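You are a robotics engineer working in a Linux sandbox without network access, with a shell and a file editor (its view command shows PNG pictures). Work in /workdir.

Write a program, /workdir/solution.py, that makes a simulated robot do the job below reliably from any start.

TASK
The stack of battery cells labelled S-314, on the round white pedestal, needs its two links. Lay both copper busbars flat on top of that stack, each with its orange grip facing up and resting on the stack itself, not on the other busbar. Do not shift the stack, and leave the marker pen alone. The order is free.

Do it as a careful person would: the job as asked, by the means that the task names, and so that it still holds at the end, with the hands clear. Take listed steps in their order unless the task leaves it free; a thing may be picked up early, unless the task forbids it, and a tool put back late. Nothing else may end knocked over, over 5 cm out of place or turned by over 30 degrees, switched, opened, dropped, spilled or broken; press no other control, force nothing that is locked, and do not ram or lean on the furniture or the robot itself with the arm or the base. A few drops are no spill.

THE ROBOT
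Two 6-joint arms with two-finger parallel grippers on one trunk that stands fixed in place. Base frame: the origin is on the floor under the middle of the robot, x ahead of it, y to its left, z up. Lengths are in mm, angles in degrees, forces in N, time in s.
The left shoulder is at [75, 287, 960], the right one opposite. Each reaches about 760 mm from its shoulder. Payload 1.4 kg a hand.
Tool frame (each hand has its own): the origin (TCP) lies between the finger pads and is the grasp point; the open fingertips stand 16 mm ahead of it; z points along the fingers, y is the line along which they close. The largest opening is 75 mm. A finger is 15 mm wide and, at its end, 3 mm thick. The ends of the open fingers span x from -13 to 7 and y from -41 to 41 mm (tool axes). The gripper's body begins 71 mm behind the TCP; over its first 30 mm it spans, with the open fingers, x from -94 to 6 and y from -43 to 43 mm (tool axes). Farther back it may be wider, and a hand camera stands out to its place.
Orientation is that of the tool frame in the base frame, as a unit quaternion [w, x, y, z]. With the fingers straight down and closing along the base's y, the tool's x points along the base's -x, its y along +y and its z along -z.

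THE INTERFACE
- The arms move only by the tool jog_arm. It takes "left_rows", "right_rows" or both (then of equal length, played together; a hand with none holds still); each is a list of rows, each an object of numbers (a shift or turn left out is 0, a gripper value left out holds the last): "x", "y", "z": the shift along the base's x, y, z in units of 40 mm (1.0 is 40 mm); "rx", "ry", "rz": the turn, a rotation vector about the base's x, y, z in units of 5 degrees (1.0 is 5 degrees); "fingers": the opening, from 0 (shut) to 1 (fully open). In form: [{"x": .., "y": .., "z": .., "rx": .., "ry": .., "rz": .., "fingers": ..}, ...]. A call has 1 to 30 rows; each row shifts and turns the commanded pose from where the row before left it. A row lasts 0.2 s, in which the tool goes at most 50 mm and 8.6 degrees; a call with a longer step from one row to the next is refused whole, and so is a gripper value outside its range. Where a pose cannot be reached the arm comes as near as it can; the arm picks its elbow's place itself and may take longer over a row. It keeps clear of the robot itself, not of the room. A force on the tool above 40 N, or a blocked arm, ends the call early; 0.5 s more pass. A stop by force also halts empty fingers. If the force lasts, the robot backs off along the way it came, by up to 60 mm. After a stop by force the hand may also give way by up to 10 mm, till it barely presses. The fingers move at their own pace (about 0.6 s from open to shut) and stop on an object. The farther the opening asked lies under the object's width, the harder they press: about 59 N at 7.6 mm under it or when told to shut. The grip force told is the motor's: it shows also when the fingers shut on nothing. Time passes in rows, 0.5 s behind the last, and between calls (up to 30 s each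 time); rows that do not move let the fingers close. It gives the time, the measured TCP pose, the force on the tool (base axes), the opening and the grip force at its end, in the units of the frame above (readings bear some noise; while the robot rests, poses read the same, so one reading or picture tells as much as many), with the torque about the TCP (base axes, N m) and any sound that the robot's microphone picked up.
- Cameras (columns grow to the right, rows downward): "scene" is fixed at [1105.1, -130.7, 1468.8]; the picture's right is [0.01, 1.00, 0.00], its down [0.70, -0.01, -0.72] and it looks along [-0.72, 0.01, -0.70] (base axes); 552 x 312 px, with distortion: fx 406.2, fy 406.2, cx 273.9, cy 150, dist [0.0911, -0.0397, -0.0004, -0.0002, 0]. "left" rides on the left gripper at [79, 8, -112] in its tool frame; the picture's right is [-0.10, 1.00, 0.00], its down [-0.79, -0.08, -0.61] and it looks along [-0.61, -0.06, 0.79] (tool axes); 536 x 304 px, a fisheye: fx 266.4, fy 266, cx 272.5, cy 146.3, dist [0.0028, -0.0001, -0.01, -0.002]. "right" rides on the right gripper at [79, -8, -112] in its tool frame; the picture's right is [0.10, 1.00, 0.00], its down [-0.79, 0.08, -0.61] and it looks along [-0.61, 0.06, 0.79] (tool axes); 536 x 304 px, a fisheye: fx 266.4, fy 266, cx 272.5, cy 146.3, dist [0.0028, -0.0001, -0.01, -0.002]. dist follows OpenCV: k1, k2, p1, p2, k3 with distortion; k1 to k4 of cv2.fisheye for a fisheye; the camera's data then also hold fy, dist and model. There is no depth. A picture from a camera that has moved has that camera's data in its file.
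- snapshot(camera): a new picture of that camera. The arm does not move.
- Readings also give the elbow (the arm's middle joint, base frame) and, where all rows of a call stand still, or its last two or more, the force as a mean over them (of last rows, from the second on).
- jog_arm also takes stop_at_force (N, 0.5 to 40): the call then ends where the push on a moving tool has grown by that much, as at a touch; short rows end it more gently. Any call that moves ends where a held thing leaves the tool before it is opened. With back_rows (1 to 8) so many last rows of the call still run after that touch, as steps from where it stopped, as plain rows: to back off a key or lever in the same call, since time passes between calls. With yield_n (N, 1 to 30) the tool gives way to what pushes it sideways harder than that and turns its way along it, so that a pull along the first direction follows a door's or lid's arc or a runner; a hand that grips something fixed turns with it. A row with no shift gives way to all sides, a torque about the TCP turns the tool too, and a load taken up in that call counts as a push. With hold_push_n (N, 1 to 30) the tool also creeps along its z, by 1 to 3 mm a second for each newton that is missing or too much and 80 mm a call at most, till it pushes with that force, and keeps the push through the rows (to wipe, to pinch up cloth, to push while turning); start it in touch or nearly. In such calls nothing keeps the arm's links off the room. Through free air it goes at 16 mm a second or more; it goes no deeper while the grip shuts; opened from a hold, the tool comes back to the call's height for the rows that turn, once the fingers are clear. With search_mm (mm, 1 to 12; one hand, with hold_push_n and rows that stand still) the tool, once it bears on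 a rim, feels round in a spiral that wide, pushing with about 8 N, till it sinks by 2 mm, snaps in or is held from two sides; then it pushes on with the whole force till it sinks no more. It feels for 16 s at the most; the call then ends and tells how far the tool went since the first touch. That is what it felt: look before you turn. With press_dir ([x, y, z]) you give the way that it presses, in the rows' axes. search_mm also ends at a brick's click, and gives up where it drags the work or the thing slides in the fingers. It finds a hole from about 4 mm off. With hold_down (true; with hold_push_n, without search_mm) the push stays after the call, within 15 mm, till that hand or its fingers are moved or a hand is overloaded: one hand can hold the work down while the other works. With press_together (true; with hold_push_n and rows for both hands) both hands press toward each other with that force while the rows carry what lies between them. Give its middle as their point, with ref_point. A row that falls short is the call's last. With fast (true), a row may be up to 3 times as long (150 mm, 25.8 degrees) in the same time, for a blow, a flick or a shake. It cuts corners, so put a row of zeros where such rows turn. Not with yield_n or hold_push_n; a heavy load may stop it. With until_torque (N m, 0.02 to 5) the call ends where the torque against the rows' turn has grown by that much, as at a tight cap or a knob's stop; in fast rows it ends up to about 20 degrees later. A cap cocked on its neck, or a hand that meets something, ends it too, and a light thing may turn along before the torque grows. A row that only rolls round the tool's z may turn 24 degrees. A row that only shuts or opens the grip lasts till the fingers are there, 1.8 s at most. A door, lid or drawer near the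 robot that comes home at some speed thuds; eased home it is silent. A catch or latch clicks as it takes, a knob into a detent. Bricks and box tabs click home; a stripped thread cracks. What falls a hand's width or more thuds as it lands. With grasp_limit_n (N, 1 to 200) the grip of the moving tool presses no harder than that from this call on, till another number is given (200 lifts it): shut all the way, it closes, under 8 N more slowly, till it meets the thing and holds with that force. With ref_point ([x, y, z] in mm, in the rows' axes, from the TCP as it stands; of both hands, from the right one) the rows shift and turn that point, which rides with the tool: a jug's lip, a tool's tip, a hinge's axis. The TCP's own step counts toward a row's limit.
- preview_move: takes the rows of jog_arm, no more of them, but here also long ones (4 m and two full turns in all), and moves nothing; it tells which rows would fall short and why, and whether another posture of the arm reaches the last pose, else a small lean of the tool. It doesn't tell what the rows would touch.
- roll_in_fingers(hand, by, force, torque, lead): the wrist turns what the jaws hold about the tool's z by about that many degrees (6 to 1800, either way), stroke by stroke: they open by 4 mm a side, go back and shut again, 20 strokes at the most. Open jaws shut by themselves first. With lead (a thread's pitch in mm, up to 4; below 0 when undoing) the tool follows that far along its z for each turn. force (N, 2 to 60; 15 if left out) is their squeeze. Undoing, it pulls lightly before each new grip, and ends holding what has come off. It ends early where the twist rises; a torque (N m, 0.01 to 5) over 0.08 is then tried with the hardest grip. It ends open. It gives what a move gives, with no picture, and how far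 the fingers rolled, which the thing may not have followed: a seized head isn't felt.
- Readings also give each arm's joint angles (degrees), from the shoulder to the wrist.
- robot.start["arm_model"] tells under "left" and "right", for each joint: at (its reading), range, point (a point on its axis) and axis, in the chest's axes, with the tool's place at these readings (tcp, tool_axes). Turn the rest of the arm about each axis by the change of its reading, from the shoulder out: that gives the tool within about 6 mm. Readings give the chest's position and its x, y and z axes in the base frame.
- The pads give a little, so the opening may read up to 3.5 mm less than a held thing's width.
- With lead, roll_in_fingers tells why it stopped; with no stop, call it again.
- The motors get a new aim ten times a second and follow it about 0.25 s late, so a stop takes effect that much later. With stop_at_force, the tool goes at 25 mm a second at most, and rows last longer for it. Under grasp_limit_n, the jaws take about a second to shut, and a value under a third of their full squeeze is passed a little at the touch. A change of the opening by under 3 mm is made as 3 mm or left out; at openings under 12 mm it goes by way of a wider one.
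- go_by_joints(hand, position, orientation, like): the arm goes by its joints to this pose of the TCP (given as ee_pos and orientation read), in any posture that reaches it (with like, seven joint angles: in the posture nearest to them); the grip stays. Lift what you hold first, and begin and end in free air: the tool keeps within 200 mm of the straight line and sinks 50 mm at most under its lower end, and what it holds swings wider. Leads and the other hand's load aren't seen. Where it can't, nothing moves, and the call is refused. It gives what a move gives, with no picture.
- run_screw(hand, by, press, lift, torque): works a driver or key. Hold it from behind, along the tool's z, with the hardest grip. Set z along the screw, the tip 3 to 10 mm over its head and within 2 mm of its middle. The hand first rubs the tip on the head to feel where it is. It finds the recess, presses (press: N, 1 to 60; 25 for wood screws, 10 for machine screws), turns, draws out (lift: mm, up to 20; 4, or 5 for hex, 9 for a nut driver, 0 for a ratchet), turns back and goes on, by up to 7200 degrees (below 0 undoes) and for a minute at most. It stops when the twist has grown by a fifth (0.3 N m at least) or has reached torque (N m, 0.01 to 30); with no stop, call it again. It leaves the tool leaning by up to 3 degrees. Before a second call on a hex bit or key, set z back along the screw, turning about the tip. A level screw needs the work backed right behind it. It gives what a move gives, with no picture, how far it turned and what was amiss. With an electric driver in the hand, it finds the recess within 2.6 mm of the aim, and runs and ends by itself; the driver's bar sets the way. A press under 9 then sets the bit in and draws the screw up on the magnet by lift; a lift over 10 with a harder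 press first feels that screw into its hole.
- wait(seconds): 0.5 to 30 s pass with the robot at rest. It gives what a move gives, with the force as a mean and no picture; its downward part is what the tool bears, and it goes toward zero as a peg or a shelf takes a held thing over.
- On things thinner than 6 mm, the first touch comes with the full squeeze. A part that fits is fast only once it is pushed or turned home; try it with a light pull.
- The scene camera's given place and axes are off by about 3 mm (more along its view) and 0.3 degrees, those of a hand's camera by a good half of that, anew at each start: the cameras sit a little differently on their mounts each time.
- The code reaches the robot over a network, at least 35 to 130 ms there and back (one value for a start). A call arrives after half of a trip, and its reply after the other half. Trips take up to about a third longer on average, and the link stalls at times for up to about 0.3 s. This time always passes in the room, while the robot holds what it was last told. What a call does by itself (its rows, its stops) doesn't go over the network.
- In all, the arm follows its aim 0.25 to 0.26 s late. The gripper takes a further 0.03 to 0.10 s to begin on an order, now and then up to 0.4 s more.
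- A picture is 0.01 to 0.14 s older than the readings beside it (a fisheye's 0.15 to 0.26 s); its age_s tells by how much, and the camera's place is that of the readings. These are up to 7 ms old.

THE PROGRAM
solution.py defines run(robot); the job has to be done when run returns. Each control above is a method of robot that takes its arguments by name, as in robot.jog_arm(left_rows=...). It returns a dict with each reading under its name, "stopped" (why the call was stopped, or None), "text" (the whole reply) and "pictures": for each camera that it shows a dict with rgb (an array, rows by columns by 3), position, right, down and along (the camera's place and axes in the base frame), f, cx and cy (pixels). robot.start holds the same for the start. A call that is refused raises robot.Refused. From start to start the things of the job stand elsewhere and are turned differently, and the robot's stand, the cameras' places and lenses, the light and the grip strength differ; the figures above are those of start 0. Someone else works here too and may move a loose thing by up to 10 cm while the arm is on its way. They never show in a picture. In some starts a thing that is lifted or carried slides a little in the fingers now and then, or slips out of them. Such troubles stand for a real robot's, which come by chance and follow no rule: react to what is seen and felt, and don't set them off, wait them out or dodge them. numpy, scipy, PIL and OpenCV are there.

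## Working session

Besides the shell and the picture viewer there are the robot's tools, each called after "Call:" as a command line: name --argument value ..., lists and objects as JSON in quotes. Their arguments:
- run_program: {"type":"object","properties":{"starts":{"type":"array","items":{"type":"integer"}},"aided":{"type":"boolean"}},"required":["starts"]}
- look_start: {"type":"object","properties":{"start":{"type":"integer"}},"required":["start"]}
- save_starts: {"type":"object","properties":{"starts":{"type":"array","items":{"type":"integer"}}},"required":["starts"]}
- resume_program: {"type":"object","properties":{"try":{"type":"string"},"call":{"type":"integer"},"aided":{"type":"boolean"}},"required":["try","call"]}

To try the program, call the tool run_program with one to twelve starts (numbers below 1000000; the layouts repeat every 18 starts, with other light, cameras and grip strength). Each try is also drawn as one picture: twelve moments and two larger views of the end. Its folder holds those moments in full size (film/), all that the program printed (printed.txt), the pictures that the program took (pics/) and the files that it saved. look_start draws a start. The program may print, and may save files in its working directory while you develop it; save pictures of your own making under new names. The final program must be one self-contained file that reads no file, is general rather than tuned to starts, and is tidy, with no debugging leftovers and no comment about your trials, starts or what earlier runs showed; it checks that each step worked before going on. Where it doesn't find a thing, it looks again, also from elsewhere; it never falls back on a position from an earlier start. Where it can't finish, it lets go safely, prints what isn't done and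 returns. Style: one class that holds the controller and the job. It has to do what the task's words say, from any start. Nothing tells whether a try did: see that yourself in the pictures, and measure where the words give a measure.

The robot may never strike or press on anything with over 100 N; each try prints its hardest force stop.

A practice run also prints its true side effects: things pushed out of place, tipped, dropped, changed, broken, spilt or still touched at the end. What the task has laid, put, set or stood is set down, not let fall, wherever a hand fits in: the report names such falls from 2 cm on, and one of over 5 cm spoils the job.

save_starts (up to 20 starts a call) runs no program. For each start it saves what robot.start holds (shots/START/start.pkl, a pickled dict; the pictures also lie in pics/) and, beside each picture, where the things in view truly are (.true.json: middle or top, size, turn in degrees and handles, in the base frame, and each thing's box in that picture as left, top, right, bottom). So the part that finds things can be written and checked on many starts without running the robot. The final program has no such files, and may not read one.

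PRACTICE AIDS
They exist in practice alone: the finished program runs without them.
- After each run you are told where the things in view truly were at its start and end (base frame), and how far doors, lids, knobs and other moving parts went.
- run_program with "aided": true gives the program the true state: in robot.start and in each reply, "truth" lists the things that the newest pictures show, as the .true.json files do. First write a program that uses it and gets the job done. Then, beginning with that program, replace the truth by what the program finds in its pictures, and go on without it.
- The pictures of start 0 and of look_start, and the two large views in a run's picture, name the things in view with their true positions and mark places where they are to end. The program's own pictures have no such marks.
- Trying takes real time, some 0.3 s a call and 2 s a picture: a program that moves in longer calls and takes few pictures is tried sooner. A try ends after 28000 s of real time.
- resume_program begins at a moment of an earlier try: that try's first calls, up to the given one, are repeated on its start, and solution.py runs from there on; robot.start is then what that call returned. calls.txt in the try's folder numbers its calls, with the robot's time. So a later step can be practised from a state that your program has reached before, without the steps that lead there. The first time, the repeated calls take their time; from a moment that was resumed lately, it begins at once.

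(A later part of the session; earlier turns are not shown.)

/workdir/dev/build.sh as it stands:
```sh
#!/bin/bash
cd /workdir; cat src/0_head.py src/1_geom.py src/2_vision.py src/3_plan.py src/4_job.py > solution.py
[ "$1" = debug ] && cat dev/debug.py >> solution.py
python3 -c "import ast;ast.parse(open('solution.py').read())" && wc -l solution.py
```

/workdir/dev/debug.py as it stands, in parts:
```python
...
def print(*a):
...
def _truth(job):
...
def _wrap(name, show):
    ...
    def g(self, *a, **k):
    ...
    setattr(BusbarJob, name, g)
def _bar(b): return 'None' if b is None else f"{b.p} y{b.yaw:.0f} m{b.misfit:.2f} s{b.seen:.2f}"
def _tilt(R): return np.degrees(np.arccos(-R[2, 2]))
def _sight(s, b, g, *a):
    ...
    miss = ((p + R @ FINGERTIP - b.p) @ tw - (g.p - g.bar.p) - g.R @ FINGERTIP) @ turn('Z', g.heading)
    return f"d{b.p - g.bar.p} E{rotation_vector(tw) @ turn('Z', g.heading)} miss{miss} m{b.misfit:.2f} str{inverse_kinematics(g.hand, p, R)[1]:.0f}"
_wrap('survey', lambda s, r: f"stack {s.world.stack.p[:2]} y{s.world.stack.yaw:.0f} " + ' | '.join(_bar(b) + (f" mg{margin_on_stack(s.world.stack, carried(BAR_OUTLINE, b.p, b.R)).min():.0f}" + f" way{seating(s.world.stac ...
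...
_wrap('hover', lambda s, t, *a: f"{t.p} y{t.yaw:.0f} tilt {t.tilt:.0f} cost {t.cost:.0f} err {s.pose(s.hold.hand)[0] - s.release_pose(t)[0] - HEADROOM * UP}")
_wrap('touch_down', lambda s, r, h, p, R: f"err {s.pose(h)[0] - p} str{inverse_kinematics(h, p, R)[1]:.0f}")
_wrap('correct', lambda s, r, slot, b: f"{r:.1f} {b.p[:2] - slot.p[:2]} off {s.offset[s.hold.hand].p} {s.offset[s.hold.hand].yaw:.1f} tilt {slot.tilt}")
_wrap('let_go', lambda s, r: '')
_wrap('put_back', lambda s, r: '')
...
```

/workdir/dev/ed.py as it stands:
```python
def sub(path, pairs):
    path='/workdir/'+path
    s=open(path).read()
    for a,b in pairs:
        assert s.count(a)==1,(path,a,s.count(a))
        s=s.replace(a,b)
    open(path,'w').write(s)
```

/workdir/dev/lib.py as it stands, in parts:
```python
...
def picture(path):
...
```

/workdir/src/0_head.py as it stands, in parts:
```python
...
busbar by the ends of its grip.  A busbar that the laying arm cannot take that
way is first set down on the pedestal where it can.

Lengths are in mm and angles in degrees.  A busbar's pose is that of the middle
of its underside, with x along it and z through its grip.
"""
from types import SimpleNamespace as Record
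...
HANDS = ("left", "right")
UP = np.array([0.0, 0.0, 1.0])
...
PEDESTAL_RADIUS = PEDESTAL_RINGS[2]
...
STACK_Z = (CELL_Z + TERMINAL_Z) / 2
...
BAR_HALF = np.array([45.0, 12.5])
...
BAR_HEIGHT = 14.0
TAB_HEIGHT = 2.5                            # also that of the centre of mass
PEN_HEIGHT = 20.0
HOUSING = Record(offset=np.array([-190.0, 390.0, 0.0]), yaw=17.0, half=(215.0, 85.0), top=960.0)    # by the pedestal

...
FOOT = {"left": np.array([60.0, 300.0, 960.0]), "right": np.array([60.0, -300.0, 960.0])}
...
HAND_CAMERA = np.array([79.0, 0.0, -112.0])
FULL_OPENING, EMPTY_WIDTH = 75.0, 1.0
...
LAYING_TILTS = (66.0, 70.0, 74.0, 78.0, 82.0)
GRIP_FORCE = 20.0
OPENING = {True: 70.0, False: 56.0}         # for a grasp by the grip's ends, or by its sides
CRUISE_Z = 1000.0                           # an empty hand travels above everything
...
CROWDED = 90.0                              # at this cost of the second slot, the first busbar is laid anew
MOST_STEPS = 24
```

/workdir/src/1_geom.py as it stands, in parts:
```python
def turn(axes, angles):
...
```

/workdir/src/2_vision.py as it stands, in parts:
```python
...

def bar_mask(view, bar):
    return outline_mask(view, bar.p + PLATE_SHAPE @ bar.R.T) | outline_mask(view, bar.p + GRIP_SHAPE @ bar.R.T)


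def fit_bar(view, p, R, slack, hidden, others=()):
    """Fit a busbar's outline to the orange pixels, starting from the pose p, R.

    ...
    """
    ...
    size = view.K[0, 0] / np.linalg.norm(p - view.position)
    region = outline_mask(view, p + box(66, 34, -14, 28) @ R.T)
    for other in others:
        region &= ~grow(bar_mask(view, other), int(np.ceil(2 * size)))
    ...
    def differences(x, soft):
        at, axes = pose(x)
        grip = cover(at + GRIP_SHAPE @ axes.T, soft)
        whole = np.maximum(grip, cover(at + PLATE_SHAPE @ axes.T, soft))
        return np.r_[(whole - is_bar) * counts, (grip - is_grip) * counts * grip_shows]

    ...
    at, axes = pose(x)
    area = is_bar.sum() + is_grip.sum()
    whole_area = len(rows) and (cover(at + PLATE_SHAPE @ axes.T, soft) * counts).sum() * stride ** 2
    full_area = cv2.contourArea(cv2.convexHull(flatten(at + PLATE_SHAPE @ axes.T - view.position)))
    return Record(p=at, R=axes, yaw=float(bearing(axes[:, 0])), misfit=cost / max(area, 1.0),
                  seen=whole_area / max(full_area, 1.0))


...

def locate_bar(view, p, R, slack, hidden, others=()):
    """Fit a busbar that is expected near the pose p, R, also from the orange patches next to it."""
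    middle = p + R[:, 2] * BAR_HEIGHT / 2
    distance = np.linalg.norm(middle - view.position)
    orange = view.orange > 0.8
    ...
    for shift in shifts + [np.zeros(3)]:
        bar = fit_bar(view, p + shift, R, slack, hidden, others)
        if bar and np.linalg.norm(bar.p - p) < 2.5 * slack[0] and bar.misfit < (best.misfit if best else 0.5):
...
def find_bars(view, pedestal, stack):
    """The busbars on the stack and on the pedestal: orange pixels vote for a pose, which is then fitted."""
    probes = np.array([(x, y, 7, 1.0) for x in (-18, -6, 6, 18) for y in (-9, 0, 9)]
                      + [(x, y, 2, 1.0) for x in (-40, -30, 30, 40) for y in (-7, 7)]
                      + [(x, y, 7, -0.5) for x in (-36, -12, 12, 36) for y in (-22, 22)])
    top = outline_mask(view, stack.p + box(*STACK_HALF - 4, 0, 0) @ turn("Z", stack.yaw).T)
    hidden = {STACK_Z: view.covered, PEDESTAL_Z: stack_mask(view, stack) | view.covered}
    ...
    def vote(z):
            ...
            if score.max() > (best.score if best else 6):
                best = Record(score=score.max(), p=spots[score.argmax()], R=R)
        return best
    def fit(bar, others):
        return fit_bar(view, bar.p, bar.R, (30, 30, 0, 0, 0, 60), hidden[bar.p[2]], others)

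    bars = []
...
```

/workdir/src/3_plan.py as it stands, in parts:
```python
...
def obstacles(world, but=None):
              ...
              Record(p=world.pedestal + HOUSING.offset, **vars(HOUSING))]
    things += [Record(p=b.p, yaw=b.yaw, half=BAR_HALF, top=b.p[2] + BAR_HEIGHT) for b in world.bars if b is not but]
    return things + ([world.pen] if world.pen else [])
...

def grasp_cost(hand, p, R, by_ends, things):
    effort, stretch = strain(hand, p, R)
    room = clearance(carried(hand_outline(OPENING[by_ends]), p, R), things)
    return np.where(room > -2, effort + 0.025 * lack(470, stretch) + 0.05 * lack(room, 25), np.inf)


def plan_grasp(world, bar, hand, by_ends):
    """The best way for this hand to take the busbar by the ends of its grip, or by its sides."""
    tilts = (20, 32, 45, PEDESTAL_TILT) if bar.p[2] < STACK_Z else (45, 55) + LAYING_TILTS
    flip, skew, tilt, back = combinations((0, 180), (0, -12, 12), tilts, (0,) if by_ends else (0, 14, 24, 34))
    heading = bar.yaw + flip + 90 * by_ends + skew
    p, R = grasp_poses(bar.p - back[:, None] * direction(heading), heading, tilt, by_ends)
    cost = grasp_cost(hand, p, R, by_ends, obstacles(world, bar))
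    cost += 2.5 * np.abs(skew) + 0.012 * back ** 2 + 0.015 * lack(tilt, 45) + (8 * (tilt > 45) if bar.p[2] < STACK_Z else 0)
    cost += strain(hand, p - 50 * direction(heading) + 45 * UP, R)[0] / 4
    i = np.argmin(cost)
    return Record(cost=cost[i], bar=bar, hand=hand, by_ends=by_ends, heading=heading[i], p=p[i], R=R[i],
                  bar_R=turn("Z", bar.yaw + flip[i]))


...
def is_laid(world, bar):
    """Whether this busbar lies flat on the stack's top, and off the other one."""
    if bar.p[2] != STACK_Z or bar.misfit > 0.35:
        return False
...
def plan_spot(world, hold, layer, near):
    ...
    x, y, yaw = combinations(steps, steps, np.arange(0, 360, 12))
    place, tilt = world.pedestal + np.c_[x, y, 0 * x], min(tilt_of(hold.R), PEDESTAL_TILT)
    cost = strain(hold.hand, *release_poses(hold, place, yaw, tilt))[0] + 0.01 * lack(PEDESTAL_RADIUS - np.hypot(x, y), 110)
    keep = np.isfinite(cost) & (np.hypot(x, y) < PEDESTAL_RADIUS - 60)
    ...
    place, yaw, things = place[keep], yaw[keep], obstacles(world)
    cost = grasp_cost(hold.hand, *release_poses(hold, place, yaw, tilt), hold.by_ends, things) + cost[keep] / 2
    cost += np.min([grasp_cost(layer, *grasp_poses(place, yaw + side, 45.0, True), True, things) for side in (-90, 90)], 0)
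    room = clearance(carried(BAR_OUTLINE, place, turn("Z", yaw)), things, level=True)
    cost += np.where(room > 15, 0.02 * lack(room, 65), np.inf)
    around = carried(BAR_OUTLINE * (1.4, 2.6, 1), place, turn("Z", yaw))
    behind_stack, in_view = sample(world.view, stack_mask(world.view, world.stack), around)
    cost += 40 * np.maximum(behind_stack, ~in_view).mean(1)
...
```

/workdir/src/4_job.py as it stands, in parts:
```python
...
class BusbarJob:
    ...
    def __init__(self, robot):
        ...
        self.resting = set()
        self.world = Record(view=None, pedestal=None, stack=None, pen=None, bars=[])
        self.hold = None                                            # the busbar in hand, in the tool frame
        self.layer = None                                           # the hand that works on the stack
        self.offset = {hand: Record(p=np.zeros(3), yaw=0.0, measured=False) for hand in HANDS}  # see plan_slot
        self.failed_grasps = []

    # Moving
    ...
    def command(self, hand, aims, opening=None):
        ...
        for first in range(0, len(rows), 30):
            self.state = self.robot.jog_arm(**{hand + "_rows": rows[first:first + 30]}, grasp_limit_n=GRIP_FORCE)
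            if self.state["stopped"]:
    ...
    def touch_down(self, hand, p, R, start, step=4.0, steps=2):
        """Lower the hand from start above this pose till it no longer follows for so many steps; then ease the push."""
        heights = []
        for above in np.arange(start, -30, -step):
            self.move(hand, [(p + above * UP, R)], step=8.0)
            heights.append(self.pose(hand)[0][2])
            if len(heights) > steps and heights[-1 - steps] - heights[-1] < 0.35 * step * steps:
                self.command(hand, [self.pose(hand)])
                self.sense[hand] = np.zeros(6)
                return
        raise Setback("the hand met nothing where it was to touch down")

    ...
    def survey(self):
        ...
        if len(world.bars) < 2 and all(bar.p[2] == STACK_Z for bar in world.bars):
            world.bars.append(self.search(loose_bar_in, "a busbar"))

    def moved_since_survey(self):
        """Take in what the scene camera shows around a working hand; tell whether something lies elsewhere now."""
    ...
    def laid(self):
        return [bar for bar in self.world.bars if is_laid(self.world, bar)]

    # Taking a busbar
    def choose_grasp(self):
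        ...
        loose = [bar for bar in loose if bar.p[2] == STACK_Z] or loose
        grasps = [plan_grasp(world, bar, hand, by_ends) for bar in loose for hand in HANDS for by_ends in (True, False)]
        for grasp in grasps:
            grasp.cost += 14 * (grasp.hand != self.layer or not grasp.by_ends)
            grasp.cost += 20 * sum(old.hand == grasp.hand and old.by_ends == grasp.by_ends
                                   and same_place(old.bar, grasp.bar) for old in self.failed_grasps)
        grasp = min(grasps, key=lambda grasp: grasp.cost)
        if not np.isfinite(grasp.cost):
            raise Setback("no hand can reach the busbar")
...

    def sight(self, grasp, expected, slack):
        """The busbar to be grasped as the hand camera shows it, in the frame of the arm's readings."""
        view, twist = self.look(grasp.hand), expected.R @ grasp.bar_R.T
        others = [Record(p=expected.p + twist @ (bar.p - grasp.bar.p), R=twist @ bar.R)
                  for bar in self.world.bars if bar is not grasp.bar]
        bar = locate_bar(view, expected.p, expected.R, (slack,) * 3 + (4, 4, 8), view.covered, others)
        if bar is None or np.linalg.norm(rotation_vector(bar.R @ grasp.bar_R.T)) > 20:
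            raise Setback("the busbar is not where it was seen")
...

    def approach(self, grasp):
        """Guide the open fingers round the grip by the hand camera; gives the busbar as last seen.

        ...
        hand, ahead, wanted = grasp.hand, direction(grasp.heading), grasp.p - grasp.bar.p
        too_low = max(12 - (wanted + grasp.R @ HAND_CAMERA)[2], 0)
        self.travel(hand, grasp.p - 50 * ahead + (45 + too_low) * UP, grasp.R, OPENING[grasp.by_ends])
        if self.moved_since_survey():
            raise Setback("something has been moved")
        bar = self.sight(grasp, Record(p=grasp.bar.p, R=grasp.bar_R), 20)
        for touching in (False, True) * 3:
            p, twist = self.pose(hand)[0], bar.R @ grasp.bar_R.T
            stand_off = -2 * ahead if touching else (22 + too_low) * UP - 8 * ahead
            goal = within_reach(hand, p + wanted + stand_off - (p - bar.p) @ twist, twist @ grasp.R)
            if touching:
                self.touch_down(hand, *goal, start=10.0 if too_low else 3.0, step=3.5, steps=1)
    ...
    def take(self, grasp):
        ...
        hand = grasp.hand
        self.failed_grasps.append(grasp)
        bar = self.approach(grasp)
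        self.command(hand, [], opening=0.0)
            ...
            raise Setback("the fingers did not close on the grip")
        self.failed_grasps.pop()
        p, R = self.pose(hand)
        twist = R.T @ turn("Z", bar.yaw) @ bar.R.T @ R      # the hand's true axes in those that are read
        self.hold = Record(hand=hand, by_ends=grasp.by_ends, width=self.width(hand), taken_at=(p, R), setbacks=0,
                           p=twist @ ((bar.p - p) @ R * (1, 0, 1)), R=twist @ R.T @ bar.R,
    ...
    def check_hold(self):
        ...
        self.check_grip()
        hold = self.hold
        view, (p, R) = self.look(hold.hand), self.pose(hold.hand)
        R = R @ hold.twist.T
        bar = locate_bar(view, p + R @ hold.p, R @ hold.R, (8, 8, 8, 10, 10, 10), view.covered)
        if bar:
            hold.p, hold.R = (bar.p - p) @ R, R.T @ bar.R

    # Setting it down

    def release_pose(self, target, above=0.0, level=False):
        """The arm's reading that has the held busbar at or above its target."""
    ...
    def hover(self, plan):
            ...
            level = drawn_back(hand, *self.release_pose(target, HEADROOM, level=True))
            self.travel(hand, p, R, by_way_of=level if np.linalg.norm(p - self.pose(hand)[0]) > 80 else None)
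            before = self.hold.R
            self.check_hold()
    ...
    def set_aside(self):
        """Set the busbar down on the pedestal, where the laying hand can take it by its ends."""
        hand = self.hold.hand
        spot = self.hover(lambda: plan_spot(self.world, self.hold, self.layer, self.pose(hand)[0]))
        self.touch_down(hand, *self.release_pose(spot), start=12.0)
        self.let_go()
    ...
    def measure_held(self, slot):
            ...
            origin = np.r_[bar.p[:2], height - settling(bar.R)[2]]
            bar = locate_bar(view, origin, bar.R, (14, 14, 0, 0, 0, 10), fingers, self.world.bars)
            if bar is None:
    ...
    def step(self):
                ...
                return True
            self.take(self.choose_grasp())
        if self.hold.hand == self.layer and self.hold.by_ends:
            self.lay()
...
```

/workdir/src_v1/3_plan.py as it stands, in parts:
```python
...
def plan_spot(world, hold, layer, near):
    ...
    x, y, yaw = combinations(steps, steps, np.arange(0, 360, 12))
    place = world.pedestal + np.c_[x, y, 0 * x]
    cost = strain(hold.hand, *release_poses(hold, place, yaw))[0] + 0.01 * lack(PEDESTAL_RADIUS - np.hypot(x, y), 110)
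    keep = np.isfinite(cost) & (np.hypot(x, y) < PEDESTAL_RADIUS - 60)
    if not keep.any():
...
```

View /workdir/m0.png

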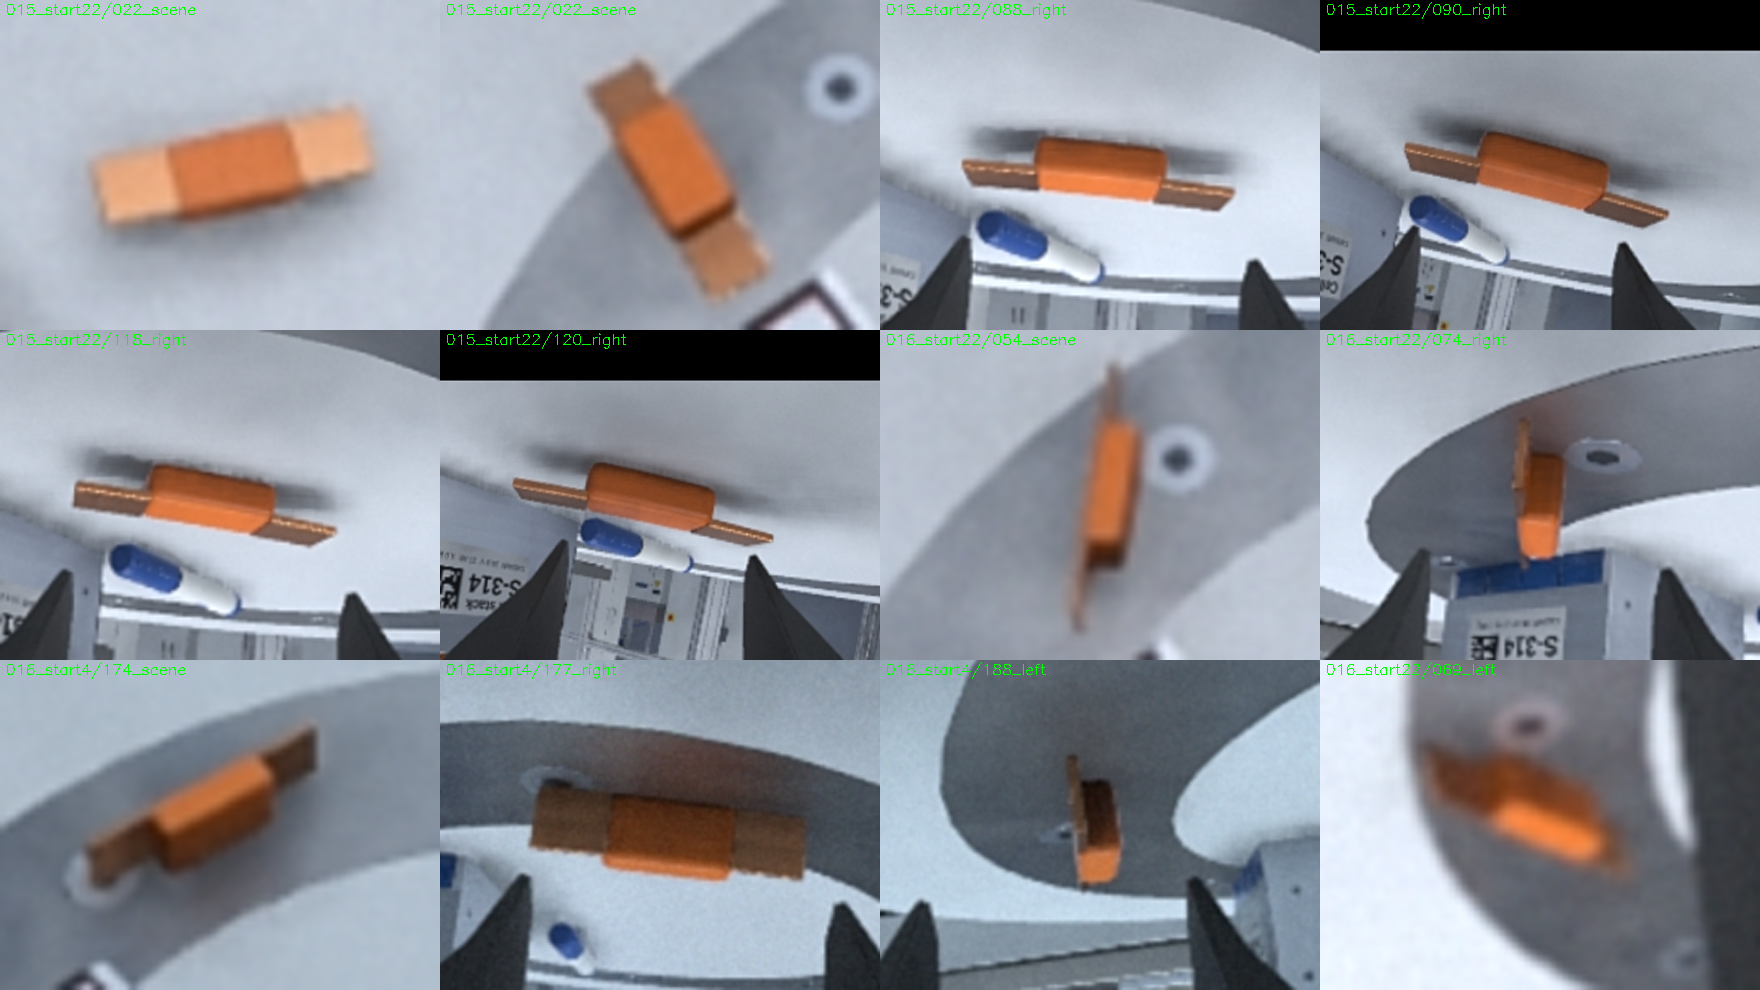

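```bash
cd /workdir; rm -rf src_v2; cp -r src src_v2; cat > /tmp/e1.py <<'E'
exec(open('/workdir/dev/ed.py').read())
sub('src/0_head.py',[
('''way is first set down on the pedestal where it can.

Lengths are in mm and angles in degrees.  A busbar's pose is that of the middle
of its underside, with x along it and z through its grip.
''','''way is first set down on the pedestal where it can.  One that has slipped and
come to lie on its side or its back is turned grip up again.

Lengths are in mm and angles in degrees.  A busbar's pose is that of the middle
of its footprint, with x along it and z up; its roll about x is 0 for grip up.
'''),
('''GRIP_FORCE = 20.0
''','''OVERTURN = 108.0                            # tipped this far onto its end, an upturned busbar falls grip up
'''),
('''PEN_HEIGHT = 20.0
''','''ROLLS = (0, 90, -90, 180)                   # the ways in which a busbar can lie
PEN_HEIGHT = 20.0
'''),
('MOST_STEPS = 24','MOST_STEPS = 30'),
])
sub('src/2_vision.py',[
('''def bar_mask(view, bar):
    return outline_mask(view, bar.p + PLATE_SHAPE @ bar.R.T) | outline_mask(view, bar.p + GRIP_SHAPE @ bar.R.T)


def fit_bar(view, p, R, slack, hidden, others=()):
''','''def bar_height(roll):
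    return 2 * BAR_HALF[1] if roll % 180 else BAR_HEIGHT


def bar_shapes(roll):
    """The corners of the plate and of the grip, for a busbar that lies rolled by this angle."""
    return [(shape - BAR_HEIGHT / 2 * UP) @ turn("X", roll).T + bar_height(roll) / 2 * UP for shape in (PLATE_SHAPE, GRIP_SHAPE)]


def bar_mask(view, bar):
    return np.any([outline_mask(view, bar.p + shape @ bar.R.T) for shape in bar_shapes(bar.roll)], 0)


def fit_bar(view, p, R, roll, slack, hidden, others=()):
'''),
('''    region = outline_mask(view, p + box(66, 34, -14, 28) @ R.T)
''','''    plate_shape, grip_shape = bar_shapes(roll)
    region = outline_mask(view, p + box(66, 34, -14, bar_height(roll) + 14) @ R.T)
'''),
('''        grip = cover(at + GRIP_SHAPE @ axes.T, soft)
        whole = np.maximum(grip, cover(at + PLATE_SHAPE @ axes.T, soft))
''','''        grip = cover(at + grip_shape @ axes.T, soft)
        whole = np.maximum(grip, cover(at + plate_shape @ axes.T, soft))
'''),
('''    area = is_bar.sum() + is_grip.sum()
    whole_area = len(rows) and (cover(at + PLATE_SHAPE @ axes.T, soft) * counts).sum() * stride ** 2
    full_area = cv2.contourArea(cv2.convexHull(flatten(at + PLATE_SHAPE @ axes.T - view.position)))
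    return Record(p=at, R=axes, yaw=float(bearing(axes[:, 0])), misfit=cost / max(area, 1.0),
                  seen=whole_area / max(full_area, 1.0))
''','''    corners = at + np.vstack([plate_shape, grip_shape]) @ axes.T
    seen = (cover(corners, soft) * counts).sum() * stride ** 2 / cv2.contourArea(cv2.convexHull(flatten(corners - view.position)))
    return Record(p=at, R=axes, roll=roll, yaw=float(bearing(axes[:, 0])), seen=seen,
                  misfit=cost / max(is_bar.sum() + is_grip.sum(), 1.0))


def fit_any_roll(fit, likely, rolls):
    """The fit for the likely roll, unless that for another one is clearly better."""
    best = fit(likely)
    if best is None or best.misfit > 0.12:
        for bar in map(fit, (roll for roll in rolls if roll != likely)):
            if bar and (best is None or bar.misfit < best.misfit * (0.6 if best.roll == likely else 1)):
                best = bar
    return best
'''),
('''def locate_bar(view, p, R, slack, hidden, others=()):''','''def locate_bar(view, p, R, roll, slack, hidden, others=()):'''),
('''    middle = p + R[:, 2] * BAR_HEIGHT / 2
''','''    middle = p + R[:, 2] * bar_height(roll) / 2
'''),
('''fit_bar(view, p + shift, R, slack, hidden, others)''','''fit_bar(view, p + shift, R, roll, slack, hidden, others)'''),
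('''    """The busbars on the stack and on the pedestal: orange pixels vote for a pose, which is then fitted."""
''','''    """The busbars on the stack and on the pedestal: orange pixels vote for a pose, which is then fitted.

    From afar, a busbar on its back looks like one that lies grip up.
    """
'''),
('''best = Record(score=score.max(), p=spots[score.argmax()], R=R)''','''best = Record(score=score.max(), p=spots[score.argmax()], R=R, roll=0)'''),
('''        return fit_bar(view, bar.p, bar.R, (30, 30, 0, 0, 0, 60), hidden[bar.p[2]], others)
''','''        return fit_any_roll(lambda roll: fit_bar(view, bar.p, bar.R, roll, (30, 30, 0, 0, 0, 60), hidden[bar.p[2]], others),
                            0, ROLLS[:3])
'''),
])
sub('src/3_plan.py',[
('top=b.p[2] + BAR_HEIGHT) for b in world.bars','top=b.p[2] + bar_height(b.roll)) for b in world.bars'),
('''def grasp_cost(hand, p, R, by_ends, things):
    effort, stretch = strain(hand, p, R)
    room = clearance(carried(hand_outline(OPENING[by_ends]), p, R), things)
''','''def pose_cost(hand, p, R, opening, things):
    """What it costs to work in these poses, with regard to the arm's reach and the room round the hand."""
    effort, stretch = strain(hand, p, R)
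    room = clearance(carried(hand_outline(opening), p, R), things)
'''),
('''def plan_grasp(world, bar, hand, by_ends):
    """The best way for this hand to take the busbar by the ends of its grip, or by its sides."""
    tilts = (20, 32, 45, PEDESTAL_TILT) if bar.p[2] < STACK_Z else (45, 55) + LAYING_TILTS
    flip, skew, tilt, back = combinations((0, 180), (0, -12, 12), tilts, (0,) if by_ends else (0, 14, 24, 34))
    heading = bar.yaw + flip + 90 * by_ends + skew
    p, R = grasp_poses(bar.p - back[:, None] * direction(heading), heading, tilt, by_ends)
    cost = grasp_cost(hand, p, R, by_ends, obstacles(world, bar))
    cost += 2.5 * np.abs(skew) + 0.012 * back ** 2 + 0.015 * lack(tilt, 45) + (8 * (tilt > 45) if bar.p[2] < STACK_Z else 0)
    cost += strain(hand, p - 50 * direction(heading) + 45 * UP, R)[0] / 4
    i = np.argmin(cost)
    return Record(cost=cost[i], bar=bar, hand=hand, by_ends=by_ends, heading=heading[i], p=p[i], R=R[i],
                  bar_R=turn("Z", bar.yaw + flip[i]))
''','''def viewpoint(bar_p, heading, p, R):
    """Where the hand first looks at a busbar, and how much higher than usual it stays for its camera to see it."""
    raised = np.maximum(12 - (p - bar_p + R @ HAND_CAMERA)[..., 2], 0)
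    return p - 50 * direction(heading) + (45 + raised)[..., None] * UP, raised


def working_tilts(bar):
    return (20, 32, 45, PEDESTAL_TILT) if bar.p[2] < STACK_Z else (45, 55) + LAYING_TILTS


def plan_grasp(world, bar, hand, by_ends):
    """The best way for this hand to take the busbar by the ends of its grip, or by its sides.

    An upturned one is taken near one end and well leaning, so that it can be stood on the other end.
    """
    backs = (0,) if by_ends else (24, 34) if bar.roll else (0, 14, 24, 34)
    flip, skew, tilt, back = combinations((0, 180), (0, -12, 12), working_tilts(bar), backs)
    heading = bar.yaw + flip + 90 * by_ends + skew
    p, R = grasp_poses(bar.p - back[:, None] * direction(heading), heading, tilt, by_ends)
    cost = pose_cost(hand, p, R, OPENING[by_ends], obstacles(world, bar))
    cost += 2.5 * np.abs(skew) + 0.012 * back ** 2 + 0.015 * lack(tilt, 45) + (8 * (tilt > 45) if bar.p[2] < STACK_Z else 0)
    cost += strain(hand, viewpoint(bar.p, heading, p, R)[0], R)[0] / 4
    i = np.argmin(np.where((tilt < 45) & (bar.roll != 0), np.inf, cost))
    return Record(cost=cost[i], bar=bar, hand=hand, by_ends=by_ends, heading=heading[i], p=p[i], R=R[i],
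                  bar_R=turn("Z", bar.yaw + flip[i]), stroke=None)


def plan_push(world, bar, hand):
    """The best stroke of this hand's shut fingers to topple a busbar from its side, or to swing one toward the arm.

    The stroke's ends are given as shifts from the pose with the fingertips at the busbar's middle.
    """
    toward, on_side = bearing(bar.p - FOOT[hand]), bar.roll % 180 != 0
    along, skew, tilt = combinations((0, -15, 15, -30, 30) if on_side else (-34, 34), (0, -20, 20, -40, 40), working_tilts(bar))
    way = np.outer(np.sign(bar.roll + 0 * along if on_side else wrap(toward - bar.yaw, 180) * along), direction(bar.yaw + 90))
    middle = np.outer(along, direction(bar.yaw)) + (16 if on_side else 8) * UP
    stroke = np.array([middle - 40 * way, middle + (4 if on_side else 20) * way])
    p, R = grasp_poses(bar.p, toward + skew, tilt, False)
    cost = np.max([pose_cost(hand, p + shift, R, 0.0, obstacles(world, bar)) for shift in stroke], 0)
    cost += 0.01 * along ** 2 + 0.015 * lack(tilt, 45) + strain(hand, viewpoint(bar.p, toward + skew, p, R)[0], R)[0] / 4
    i = np.argmin(cost)
    return Record(cost=cost[i] + (0 if on_side else 50), bar=bar, hand=hand, by_ends=None, heading=toward + skew[i],
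                  p=p[i], R=R[i], bar_R=bar.R, stroke=stroke[:, i])


def plan_ways(world, bar, hand):
    """This hand's ways to get on with a busbar, as it lies."""
    grasps = {0: (True, False), 180: (False,)}.get(bar.roll, ())
    return [plan_grasp(world, bar, hand, by_ends) for by_ends in grasps] + [plan_push(world, bar, hand)] * (bar.roll != 0)
'''),
('''    if bar.p[2] != STACK_Z or bar.misfit > 0.35:''','''    if bar.p[2] != STACK_Z or bar.roll or bar.misfit > 0.35:'''),
('''    place, tilt = world.pedestal + np.c_[x, y, 0 * x], min(tilt_of(hold.R), PEDESTAL_TILT)
''','''    place = world.pedestal + np.c_[x, y, 0 * x]
    tilt = tilt_of(hold.R) - OVERTURN if hold.roll else min(tilt_of(hold.R), PEDESTAL_TILT)
'''),
('''    cost = grasp_cost(hold.hand, *release_poses(hold, place, yaw, tilt), hold.by_ends, things) + cost[keep] / 2
    cost += np.min([grasp_cost(layer, *grasp_poses(place, yaw + side, 45.0, True), True, things) for side in (-90, 90)], 0)
    room = clearance(carried(BAR_OUTLINE, place, turn("Z", yaw)), things, level=True)
    cost += np.where(room > 15, 0.02 * lack(room, 65), np.inf)
    around = carried(BAR_OUTLINE * (1.4, 2.6, 1), place, turn("Z", yaw))
''','''    cost = pose_cost(hold.hand, *release_poses(hold, place, yaw, tilt), OPENING[hold.by_ends], things) + cost[keep] / 2
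    lies = place + 30 * (hold.roll != 0) * direction(yaw)       # one that is stood on its end falls toward the hand
    retaking = [pose_cost(layer, *grasp_poses(lies, yaw + side, 45.0, True), OPENING[True], things) for side in (-90, 90)]
    cost += np.minimum(np.min(retaking, 0), 100)
    for old in world.failures:
        cost += 10 * (np.linalg.norm(lies - old.bar.p, axis=1) < 60) * (np.abs(wrap(yaw - old.bar.yaw, 180)) < 20)
    room = clearance(carried(BAR_OUTLINE, lies, turn("Z", yaw)), things, level=True)
    cost += np.where(room > 15, 0.02 * lack(room, 65), np.inf) + 0.01 * lack(PEDESTAL_RADIUS - np.linalg.norm(lies - world.pedestal, axis=1), 90)
    around = carried(BAR_OUTLINE * (1.4, 2.6, 1), lies, turn("Z", yaw))
'''),
])
sub('src/4_job.py',[
('''pen=None, bars=[])
''','''pen=None, bars=[], failures=[])
'''),
('''        self.failed_grasps = []
''','''        self.corrected = None                                       # a busbar whose roll a hand camera has put right
        self.before_fall = None                                     # the other busbars, while one lies as it fell
'''),
(''', grasp_limit_n=GRIP_FORCE)''',')'),
('''        heights = []
        for above in np.arange(start, -30, -step):
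            self.move(hand, [(p + above * UP, R)], step=8.0)
            heights.append(self.pose(hand)[0][2])
            if len(heights) > steps and heights[-1 - steps] - heights[-1] < 0.35 * step * steps:
                self.command(hand, [self.pose(hand)])
                self.sense[hand] = np.zeros(6)
                return
        raise''','''        self.move(hand, [(p + start * UP, R)], step=8.0)
        heights = [self.pose(hand)[0][2]]
        self.lift(hand, -step)
        for _ in np.arange(start, -35, -step):
            heights.append(self.pose(hand)[0][2])
            if len(heights) > steps and heights[-1 - steps] - heights[-1] < 0.35 * step * steps:
                self.command(hand, [self.pose(hand)])
                self.sense[hand] = np.zeros(6)
                return
            self.command(hand, [(self.aim[hand][0] - step * UP, self.aim[hand][1])])
        raise'''),
('''            world.bars.append(self.search(loose_bar_in, "a busbar"))
''','''            world.bars.append(self.search(loose_bar_in, "a busbar"))
        world.bars = [self.corrected if self.corrected and same_place(bar, self.corrected) else bar for bar in world.bars]
'''),
('''        return [bar for bar in self.world.bars if is_laid(self.world, bar)]
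''','''        """The busbars that lie well on the stack, but for one that has just fallen there."""
        return [bar for bar in self.world.bars if is_laid(self.world, bar)
                and (self.before_fall is None or any(same_place(bar, old) for old in self.before_fall))]
'''),
('''        grasps = [plan_grasp(world, bar, hand, by_ends) for bar in loose for hand in HANDS for by_ends in (True, False)]
''','''        grasps = [grasp for bar in loose for hand in HANDS for grasp in plan_ways(world, bar, hand)]
'''),
('''for old in self.failed_grasps)
        grasp = min(grasps, key=lambda grasp: grasp.cost)
''','''for old in world.failures)
        grasp = min(grasps, key=lambda grasp: grasp.cost)
        if grasp.cost > 100 and self.before_fall is not None and is_laid(world, grasp.bar):
            self.before_fall = None
            raise Setback("a busbar has to stay where it fell on the stack")
'''),
('''    def sight(self, grasp, expected, slack):''','''    def sight(self, grasp, expected, slack, rolls=()):'''),
('''R=twist @ bar.R)
''','''R=twist @ bar.R, roll=bar.roll)
'''),
('''        bar = locate_bar(view, expected.p, expected.R, (slack,) * 3 + (4, 4, 8), view.covered, others)
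''','''        bar = fit_any_roll(lambda roll: locate_bar(view, expected.p, expected.R, roll, (slack,) * 3 + (4, 4, 8), view.covered, others),
                           grasp.bar.roll, rolls)
'''),
('''    def approach(self, grasp):
''','''    def come_near(self, grasp, opening):
        """Bring the hand before the busbar, and check with its camera where and how that lies."""
        self.world.failures.append(grasp)
        self.travel(grasp.hand, viewpoint(grasp.bar.p, grasp.heading, grasp.p, grasp.R)[0], grasp.R, opening)
        if self.moved_since_survey():
            raise Setback("something has been moved")
        bar = self.sight(grasp, Record(p=grasp.bar.p, R=grasp.bar_R), 20, ROLLS)
        if bar.roll != grasp.bar.roll:
            self.corrected = Record(**{**vars(grasp.bar), "roll": bar.roll, "R": grasp.bar_R, "yaw": bearing(grasp.bar_R[:, 0])})
            raise Setback("the busbar lies another way up than it seemed from afar")
        return bar

    def guided(self, grasp, bar, shift):
        """The arm's reading that has the hand shifted so from its planned pose, going by the busbar as seen."""
        p, twist = self.pose(grasp.hand)[0], bar.R @ grasp.bar_R.T
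        return within_reach(grasp.hand, p + grasp.p - grasp.bar.p + shift - (p - bar.p) @ twist, twist @ grasp.R)

    def push(self, push):
        """Stroke a busbar with shut fingers; the next survey tells what came of it."""
        bar, (start, end) = self.come_near(push, FULL_OPENING), push.stroke
        self.move(push.hand, [self.guided(push, bar, shift) for shift in (start + 35 * UP, start, end)], step=8.0, opening=0.0)
        self.lift(push.hand, 40.0)

    def approach(self, grasp):
'''),
('''        too_low = max(12 - (wanted + grasp.R @ HAND_CAMERA)[2], 0)
        self.travel(hand, grasp.p - 50 * ahead + (45 + too_low) * UP, grasp.R, OPENING[grasp.by_ends])
        if self.moved_since_survey():
            raise Setback("something has been moved")
        bar = self.sight(grasp, Record(p=grasp.bar.p, R=grasp.bar_R), 20)
''','''        too_low = viewpoint(grasp.bar.p, grasp.heading, grasp.p, grasp.R)[1]
        bar = self.come_near(grasp, OPENING[grasp.by_ends])
'''),
('''            stand_off = -2 * ahead if touching else (22 + too_low) * UP - 8 * ahead
            goal = within_reach(hand, p + wanted + stand_off - (p - bar.p) @ twist, twist @ grasp.R)
''','''            goal = self.guided(grasp, bar, -2 * ahead if touching else (22 + too_low) * UP - 12 * ahead)
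'''),
('''        self.failed_grasps.append(grasp)
''',''),
('''        self.failed_grasps.pop()
''','''        self.world.failures.pop()
        self.before_fall = self.corrected = None
'''),
('''by_ends=grasp.by_ends, width=self.width(hand), taken_at''','''by_ends=grasp.by_ends, roll=bar.roll, width=self.width(hand), taken_at'''),
('''R @ hold.R, (8, 8, 8, 10, 10, 10)''','''R @ hold.R, hold.roll, (8, 8, 8, 10, 10, 10)'''),
('''            self.travel(hand, p, R, by_way_of=level if np.linalg.norm(p - self.pose(hand)[0]) > 80 else None)
''','''            direct = self.hold.roll or np.linalg.norm(p - self.pose(hand)[0]) < 80
            self.travel(hand, p, R, by_way_of=None if direct else level)
'''),
('''        """Set the busbar down on the pedestal, where the laying hand can take it by its ends."""''','''        """Set the busbar down grip up on the pedestal, where the laying hand can take it by its ends."""'''),
('''*self.release_pose(spot), start=12.0)''','''*self.release_pose(spot), start=24.0 if self.hold.roll else 12.0)'''),
('''locate_bar(view, origin, bar.R, (14''','''locate_bar(view, origin, bar.R, 0, (14'''),
('''        hold = self.hold
        if hold is not None and self.width(hold.hand) > EMPTY_WIDTH:
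            hold.setbacks += 1
            if giving_up or hold.setbacks > 1 or abs(self.width(hold.hand) - hold.width) > 8:
                self.put_back()
            return
        self.hold = None
''','''        hold = self.hold
        if hold is not None:
            self.command(hold.hand, [], opening=0.0)
            if self.width(hold.hand) > EMPTY_WIDTH:
                hold.setbacks += 1
                if giving_up or hold.setbacks > 1 or abs(self.width(hold.hand) - hold.width) > 8:
                    self.put_back()
                return
            self.hold, self.before_fall = None, self.world.bars
'''),
('''            self.take(self.choose_grasp())
''','''            grasp = self.choose_grasp()
            if grasp.stroke is not None:
                self.push(grasp)
                return False
            self.take(grasp)
'''),
])
sub('dev/debug.py',[
('''m{b.misfit:.2f} s{b.seen:.2f}"''','''r{b.roll} m{b.misfit:.2f} s{b.seen:.2f}"'''),
('''miss{miss} m''','''miss{miss} r{b.roll} m'''),
('''_wrap('let_go',''','''_wrap('push', lambda s, r, g: f'{g.stroke.ravel()}')
_cmd = BusbarJob.command
def _c(self, hand, aims, opening=None):
    import sys
    _cmd(self, hand, aims, opening)
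    qa = inverse_kinematics(hand, *self.aim[hand])[0]
    q = inverse_kinematics(hand, *self.pose(hand))[0]
    f, names = sys._getframe(1), []
    while f and len(names) < 5: names.append(f.f_code.co_name); f = f.f_back
    with open('cmd.txt', 'a') as o: builtins.print(f"{self.state['time']:.0f}", '/'.join(n for n in names if n != 'g'), hand, 'p', self.pose(hand)[0], 'lead', self.aim[hand][0] - self.pose(hand)[0], 'q', q, 'qa-q', (qa - q)[1:4], 'F', self.state[hand + '_contact_force'], _truth(self), file=o)
BusbarJob.command = _c
_wrap('let_go','''),
('''lambda s, r, h, p, R: f"err''','''lambda s, r, h, p, R, *a: f"err'''),
])
E
python3 /tmp/e1.py && dev/build.sh debug; cat dev/t2.py dev/t3.py
```

```text
1295 solution.py
exec(open('/workdir/dev/lib.py').read())
for s in range(int(sys.argv[1]),int(sys.argv[2])):
    v=make_view(start(s)['pictures']['scene']);T=truth(s)
    t=[x for x in T if 'stack' in x['name']]
    t0=time.time();ped=find_pedestal(v);st=find_stack(v,ped,330) if ped is not None else None
    if st is None: print(s,'NO STACK',ped,t);continue
    t=t[0];pen=find_pen(v,ped,st);t1=time.time()
    bars=find_bars(v,ped,st)
    e=st.p[:2]-t['centre'][:2]
    vis=in_picture(v,project(v,st.p+box(45,45,0,14)),2).mean()
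    o=f'{s} st {e} {wrap(st.yaw-t["yaw"]):.1f} {st.score:.2f} vis {vis:.2f} pen {pen is not None} n={len(bars)}'
    bad=len(bars)!=2 or st.score<.85 or vis<1 or pen is None
    for b in T:
        if 'bus' in b['name'] and bars:
            f=min(bars,key=lambda f:np.linalg.norm(f.p[:2]-b['centre'][:2]));d=f.p[:2]-b['centre'][:2]-e;dy=wrap(f.yaw-b["yaw"],180)
            o+=f' | {d} {f.p[2]:.0f} {dy:.1f} {f.misfit:.2f} {f.seen:.2f}'
            bad|=np.linalg.norm(d)>6 or abs(dy)>3 or f.misfit>.17
    if bad or len(sys.argv)>3: print(o,f'{t1-t0:.1f} {time.time()-t1:.1f}')
exec(open('/workdir/dev/lib.py').read())
OFF=Record(p=np.array([float(os.environ.get('X',0)),0,0]),yaw=0.0)
for s in map(int,sys.argv[1:]):
    v=make_view(start(s)['pictures']['scene']);ped=find_pedestal(v);st=find_stack(v,ped,330)
    w=Record(view=v,pedestal=ped,stack=st,pen=find_pen(v,ped,st),bars=find_bars(v,ped,st))
    t0=time.time()
    sl={h:plan_slot(w,nominal_hold(h),OFF) for h in HANDS};H=min(sl,key=lambda h:sl[h].cost);S=sl[H];t1=time.time()
    p,R=release_poses(nominal_hold(H),S.p,S.yaw,S.tilt)
    m=margin_on_stack(st,carried(BAR_OUTLINE,S.p,turn('Z',S.yaw))).min()
    w2=Record(**vars(w));w2.bars=[Record(p=S.p,yaw=S.yaw)];S2=plan_slot(w2,nominal_hold(H),OFF)
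    m2=margin_on_stack(st,carried(BAR_OUTLINE,S2.p,turn('Z',S2.yaw))).min()
    print(s,H,[round(sl[h].cost) if np.isfinite(sl[h].cost) else '-' for h in HANDS],'tilt',S.tilt,'str %.0f'%strain(H,p,R)[1],'off %.0f'%wrap(S.yaw+90-bearing(S.p-FOOT[H])),'m %.0f %.0f gap %.0f'%(m,m2,np.linalg.norm(S2.p-S.p)-25),'cost2 %.0f'%S2.cost,'%.1fs'%(t1-t0),end='')
    for X in (S,S2): print('      u %.0f v %.0f a %.0f'%(*((X.p-st.p)@turn('Z',st.yaw))[:2],wrap(X.yaw-st.yaw,180)),seating(st,X.p,X.yaw)[0],X.tilt,end='')
    print()
    if os.environ.get('S'): continue
    for b in w.bars:
        o=f'    {b.p[:2].round()} '
        G=[plan_grasp(w,b,h,e) for h in HANDS for e in (True,False)]
        o+=' '.join(f"{g.hand[0]}{'E' if g.by_ends else 'S'}:{g.cost:.0f}" for g in G)
        g=min(G,key=lambda g:g.cost+(0 if g.hand==H and g.by_ends else 14))
        o+=f" -> {g.hand} {g.by_ends} tilt {np.degrees(np.arccos(-g.R[2,2])):.0f} off {wrap(g.heading-bearing(g.p-FOOT[g.hand])):.0f} back {np.linalg.norm((g.p+g.R@FINGERTIP-b.p)[:2]):.0f} str {strain(g.hand,g.p,g.R)[1]:.0f}"
        if not(g.hand==H and g.by_ends):
            hold=Record(hand=g.hand,by_ends=g.by_ends,p=(b.p-g.p)@g.R,R=g.R.T@g.bar_R);w3=Record(**vars(w));w3.bars=[x for x in w.bars if x is not b]
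            t0=time.time();sp=plan_spot(w3,hold,H,b.p);o+=f' spot {sp.p[:2]} {sp.yaw} cost {sp.cost:.0f} {time.time()-t0:.1f}s'
        print(o)
```

```bash
cd /workdir; cat > /tmp/e2.py <<'E'
exec(open('/workdir/dev/ed.py').read())
sub('src/3_plan.py',[
('''    i = np.argmin(np.where((tilt < 45) & (bar.roll != 0), np.inf, cost))
''','''    i = np.argmin(cost)
'''),
('''    backs = (0,) if by_ends else (24, 34) if bar.roll else (0, 14, 24, 34)
    flip, skew, tilt, back = combinations((0, 180), (0, -12, 12), working_tilts(bar), backs)
''','''    tilts = [tilt for tilt in working_tilts(bar) if tilt >= 45 or not bar.roll]
    backs = (0,) if by_ends else (24, 34) if bar.roll else (0, 14, 24, 34)
    flip, skew, tilt, back = combinations((0, 180), (0, -12, 12), tilts, backs)
'''),
('''    grasps = {0: (True, False), 180: (False,)}.get(bar.roll, ())
    return [plan_grasp(world, bar, hand, by_ends) for by_ends in grasps] + [plan_push(world, bar, hand)] * (bar.roll != 0)
''','''    if bar.roll == 0:
        return [plan_grasp(world, bar, hand, by_ends) for by_ends in (True, False)]
    if bar.roll == 180:
        return [plan_grasp(world, bar, hand, False), plan_push(world, bar, hand)]
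    return [plan_push(world, bar, hand)]
'''),
])
sub('src/4_job.py',[
('''        if bar.roll != grasp.bar.roll:
''','''        if bar.roll != grasp.bar.roll:
            self.world.failures.pop()
'''),
])
E
python3 /tmp/e2.py; sed -i 's/or f.misfit>.17/or f.misfit>.17 or f.roll/; s/{f.misfit:.2f} {f.seen/r{f.roll} {f.misfit:.2f} {f.seen/' dev/t2.py
(python3 dev/t2.py 0 58 > /tmp/a.txt &  python3 dev/t2.py 58 116 > /tmp/b.txt; wait); cat /tmp/a.txt /tmp/b.txt
cat > dev/t5.py <<'E'
exec(open('/workdir/dev/lib.py').read())
for f in ('015_start22/pics/022','016_start22/pics/054','016_start22/pics/073','016_start4/pics/174'):
    v=make_view(picture(f'runs/{f}_scene.png'));ped=find_pedestal(v);st=find_stack(v,ped,330)
    print(f,[(b.p,round(b.yaw),b.roll,round(b.misfit,2),round(b.seen,2)) for b in find_bars(v,ped,st)])
for f,p,yaw in [(f'015_start22/pics/{n}_right',(683,-21),110) for n in ('088','090','118','131','145')]+[('016_start22/pics/074_right',(632,-178),-1),('016_start4/pics/177_right',(590,-130),130),('016_start4/pics/188_left',(590,-130),130),
   ('016_start1/pics/008_right',(537,81),13),('016_start1/pics/100_right',(538,-6),73),('016_start1/pics/201_right',(560,70),141),('016_start1/pics/139_left',(595,156),165),('016_start4/pics/014_right',None,0)]:
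    if p is None: continue
    v=make_view(picture(f'runs/{f}.png')); v.covered=v.grey<0.3*v.level;t0=time.time()
    B=[locate_bar(v,np.array([*p,770.]),turn('Z',yaw),r,(20,20,20,4,4,8),v.covered) for r in ROLLS]
    print(f,[b and round(b.misfit,3) for b in B],round(time.time()-t0,1))
E
python3 dev/t5.py
```

```text
14 st [-1.6  1.1] 0.1 0.94 vis 1.00 pen False n=2 | [-1.7  0.7] 770 -0.8 r0 0.08 1.10 | [-1.7  0.5] 770 0.4 r0 0.08 1.18 0.4 0.1
26 st [-8.2  2.7] 0.5 0.89 vis 1.00 pen True n=2 | [ 4.1 -2.6] 770 0.1 r0 0.07 1.01 | [ 3.  -5.7] 770 0.5 r0 0.07 1.14 0.5 0.1
42 st [ 3.7 -0.7] 0.4 0.90 vis 1.00 pen False n=2 | [3.4 1.8] 770 -1.3 r0 0.10 1.04 | [ 3.4 -0.7] 770 1.9 r0 0.10 0.75 0.5 0.1
49 st [-13.9   4.9] 0.7 0.93 vis 1.00 pen True n=2 | [-5.2  2.6] 770 -1.3 r0 0.09 1.02 | [-5.6  4.7] 770 0.7 r0 0.09 1.02 0.4 0.1
77 st [13.4 -9.9] 0.2 0.89 vis 1.00 pen True n=2 | [-2.3  1.7] 770 -1.1 r0 0.08 1.16 | [-5.8  2.5] 770 0.5 r0 0.06 1.13 0.6 0.1
79 st [-2.1 -1.2] 0.4 0.94 vis 1.00 pen True n=2 | [-2.1  0.7] 770 3.4 r0 0.06 0.83 | [-2.2  0.7] 770 -0.5 r0 0.09 1.11 0.4 0.1
87 st [-7.6  1.5] 0.6 0.95 vis 1.00 pen True n=2 | [-4.3  0.5] 770 0.3 r0 0.09 1.03 | [-6.7  1.1] 770 -0.1 r0 0.09 1.09 0.7 0.1
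94 st [-6.4  8.1] 0.1 0.94 vis 1.00 pen True n=2 | [-4.4  0.2] 770 -0.2 r0 0.07 1.10 | [-6.7  4.3] 770 0.9 r0 0.06 1.02 0.5 0.1
100 st [ 5.7 -1.5] 0.2 0.92 vis 1.00 pen False n=2 | [0.  0.6] 770 -1.3 r0 0.08 1.19 | [-0.8  1.5] 770 -0.1 r0 0.08 1.19 0.5 0.2
114 st [-2.7 -2.1] 0.3 0.94 vis 1.00 pen False n=2 | [-1.1  0.7] 770 -0.5 r0 0.10 1.04 | [-0.5  0.6] 770 1.7 r0 0.11 0.77 0.5 0.1
015_start22/pics/022 [(array([ 655.4, -207.7,  770. ]), 39, 0, np.float32(0.07), np.float64(1.07)), (array([681.9, -17.7, 770. ]), 110, 0, np.float32(0.11), np.float64(1.08))]
016_start22/pics/054 [(array([ 799.8, -136.5,  863.5]), 118, 0, np.float32(0.07), np.float64(1.15)), (array([ 636.2, -177.8,  770. ]), 3, -90, np.float32(0.15), np.float64(1.05))]
016_start22/pics/073 [(array([ 799.8, -136.5,  863.5]), 118, 0, np.float32(0.07), np.float64(1.15)), (array([ 635.4, -177.7,  770. ]), 2, -90, np.float32(0.12), np.float64(1.05))]
016_start4/pics/174 [(array([ 802.3, -139.1,  863.5]), 124, 0, np.float32(0.06), np.float64(1.16)), (array([ 595.3, -130.3,  770. ]), 130, 90, np.float32(0.1), np.float64(1.03))]
015_start22/pics/088_right [np.float32(0.362), None, None, np.float32(0.045)] 0.8
015_start22/pics/090_right [np.float32(0.369), None, None, np.float32(0.037)] 1.1
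015_start22/pics/118_right [np.float32(0.363), None, None, np.float32(0.047)] 0.5
015_start22/pics/131_right [np.float32(0.363), None, None, np.float32(0.047)] 0.5
015_start22/pics/145_right [np.float32(0.36), None, None, np.float32(0.048)] 0.5
016_start22/pics/074_right [None, np.float32(0.1), np.float32(0.028), None] 0.4
016_start4/pics/177_right [np.float32(0.261), np.float32(0.201), np.float32(0.243), np.float32(0.308)] 0.7
016_start4/pics/188_left [None, np.float32(0.03), np.float32(0.11), None] 0.4
016_start1/pics/008_right [np.float32(0.058), np.float32(0.145), np.float32(0.163), np.float32(0.083)] 0.6
016_start1/pics/100_right [np.float32(0.069), np.float32(0.249), np.float32(0.298), np.float32(0.326)] 0.8
016_start1/pics/201_right [np.float32(0.069), None, np.float32(0.244), np.float32(0.29)] 0.9
016_start1/pics/139_left [np.float32(0.015), None, None, np.float32(0.037)] 0.4
```

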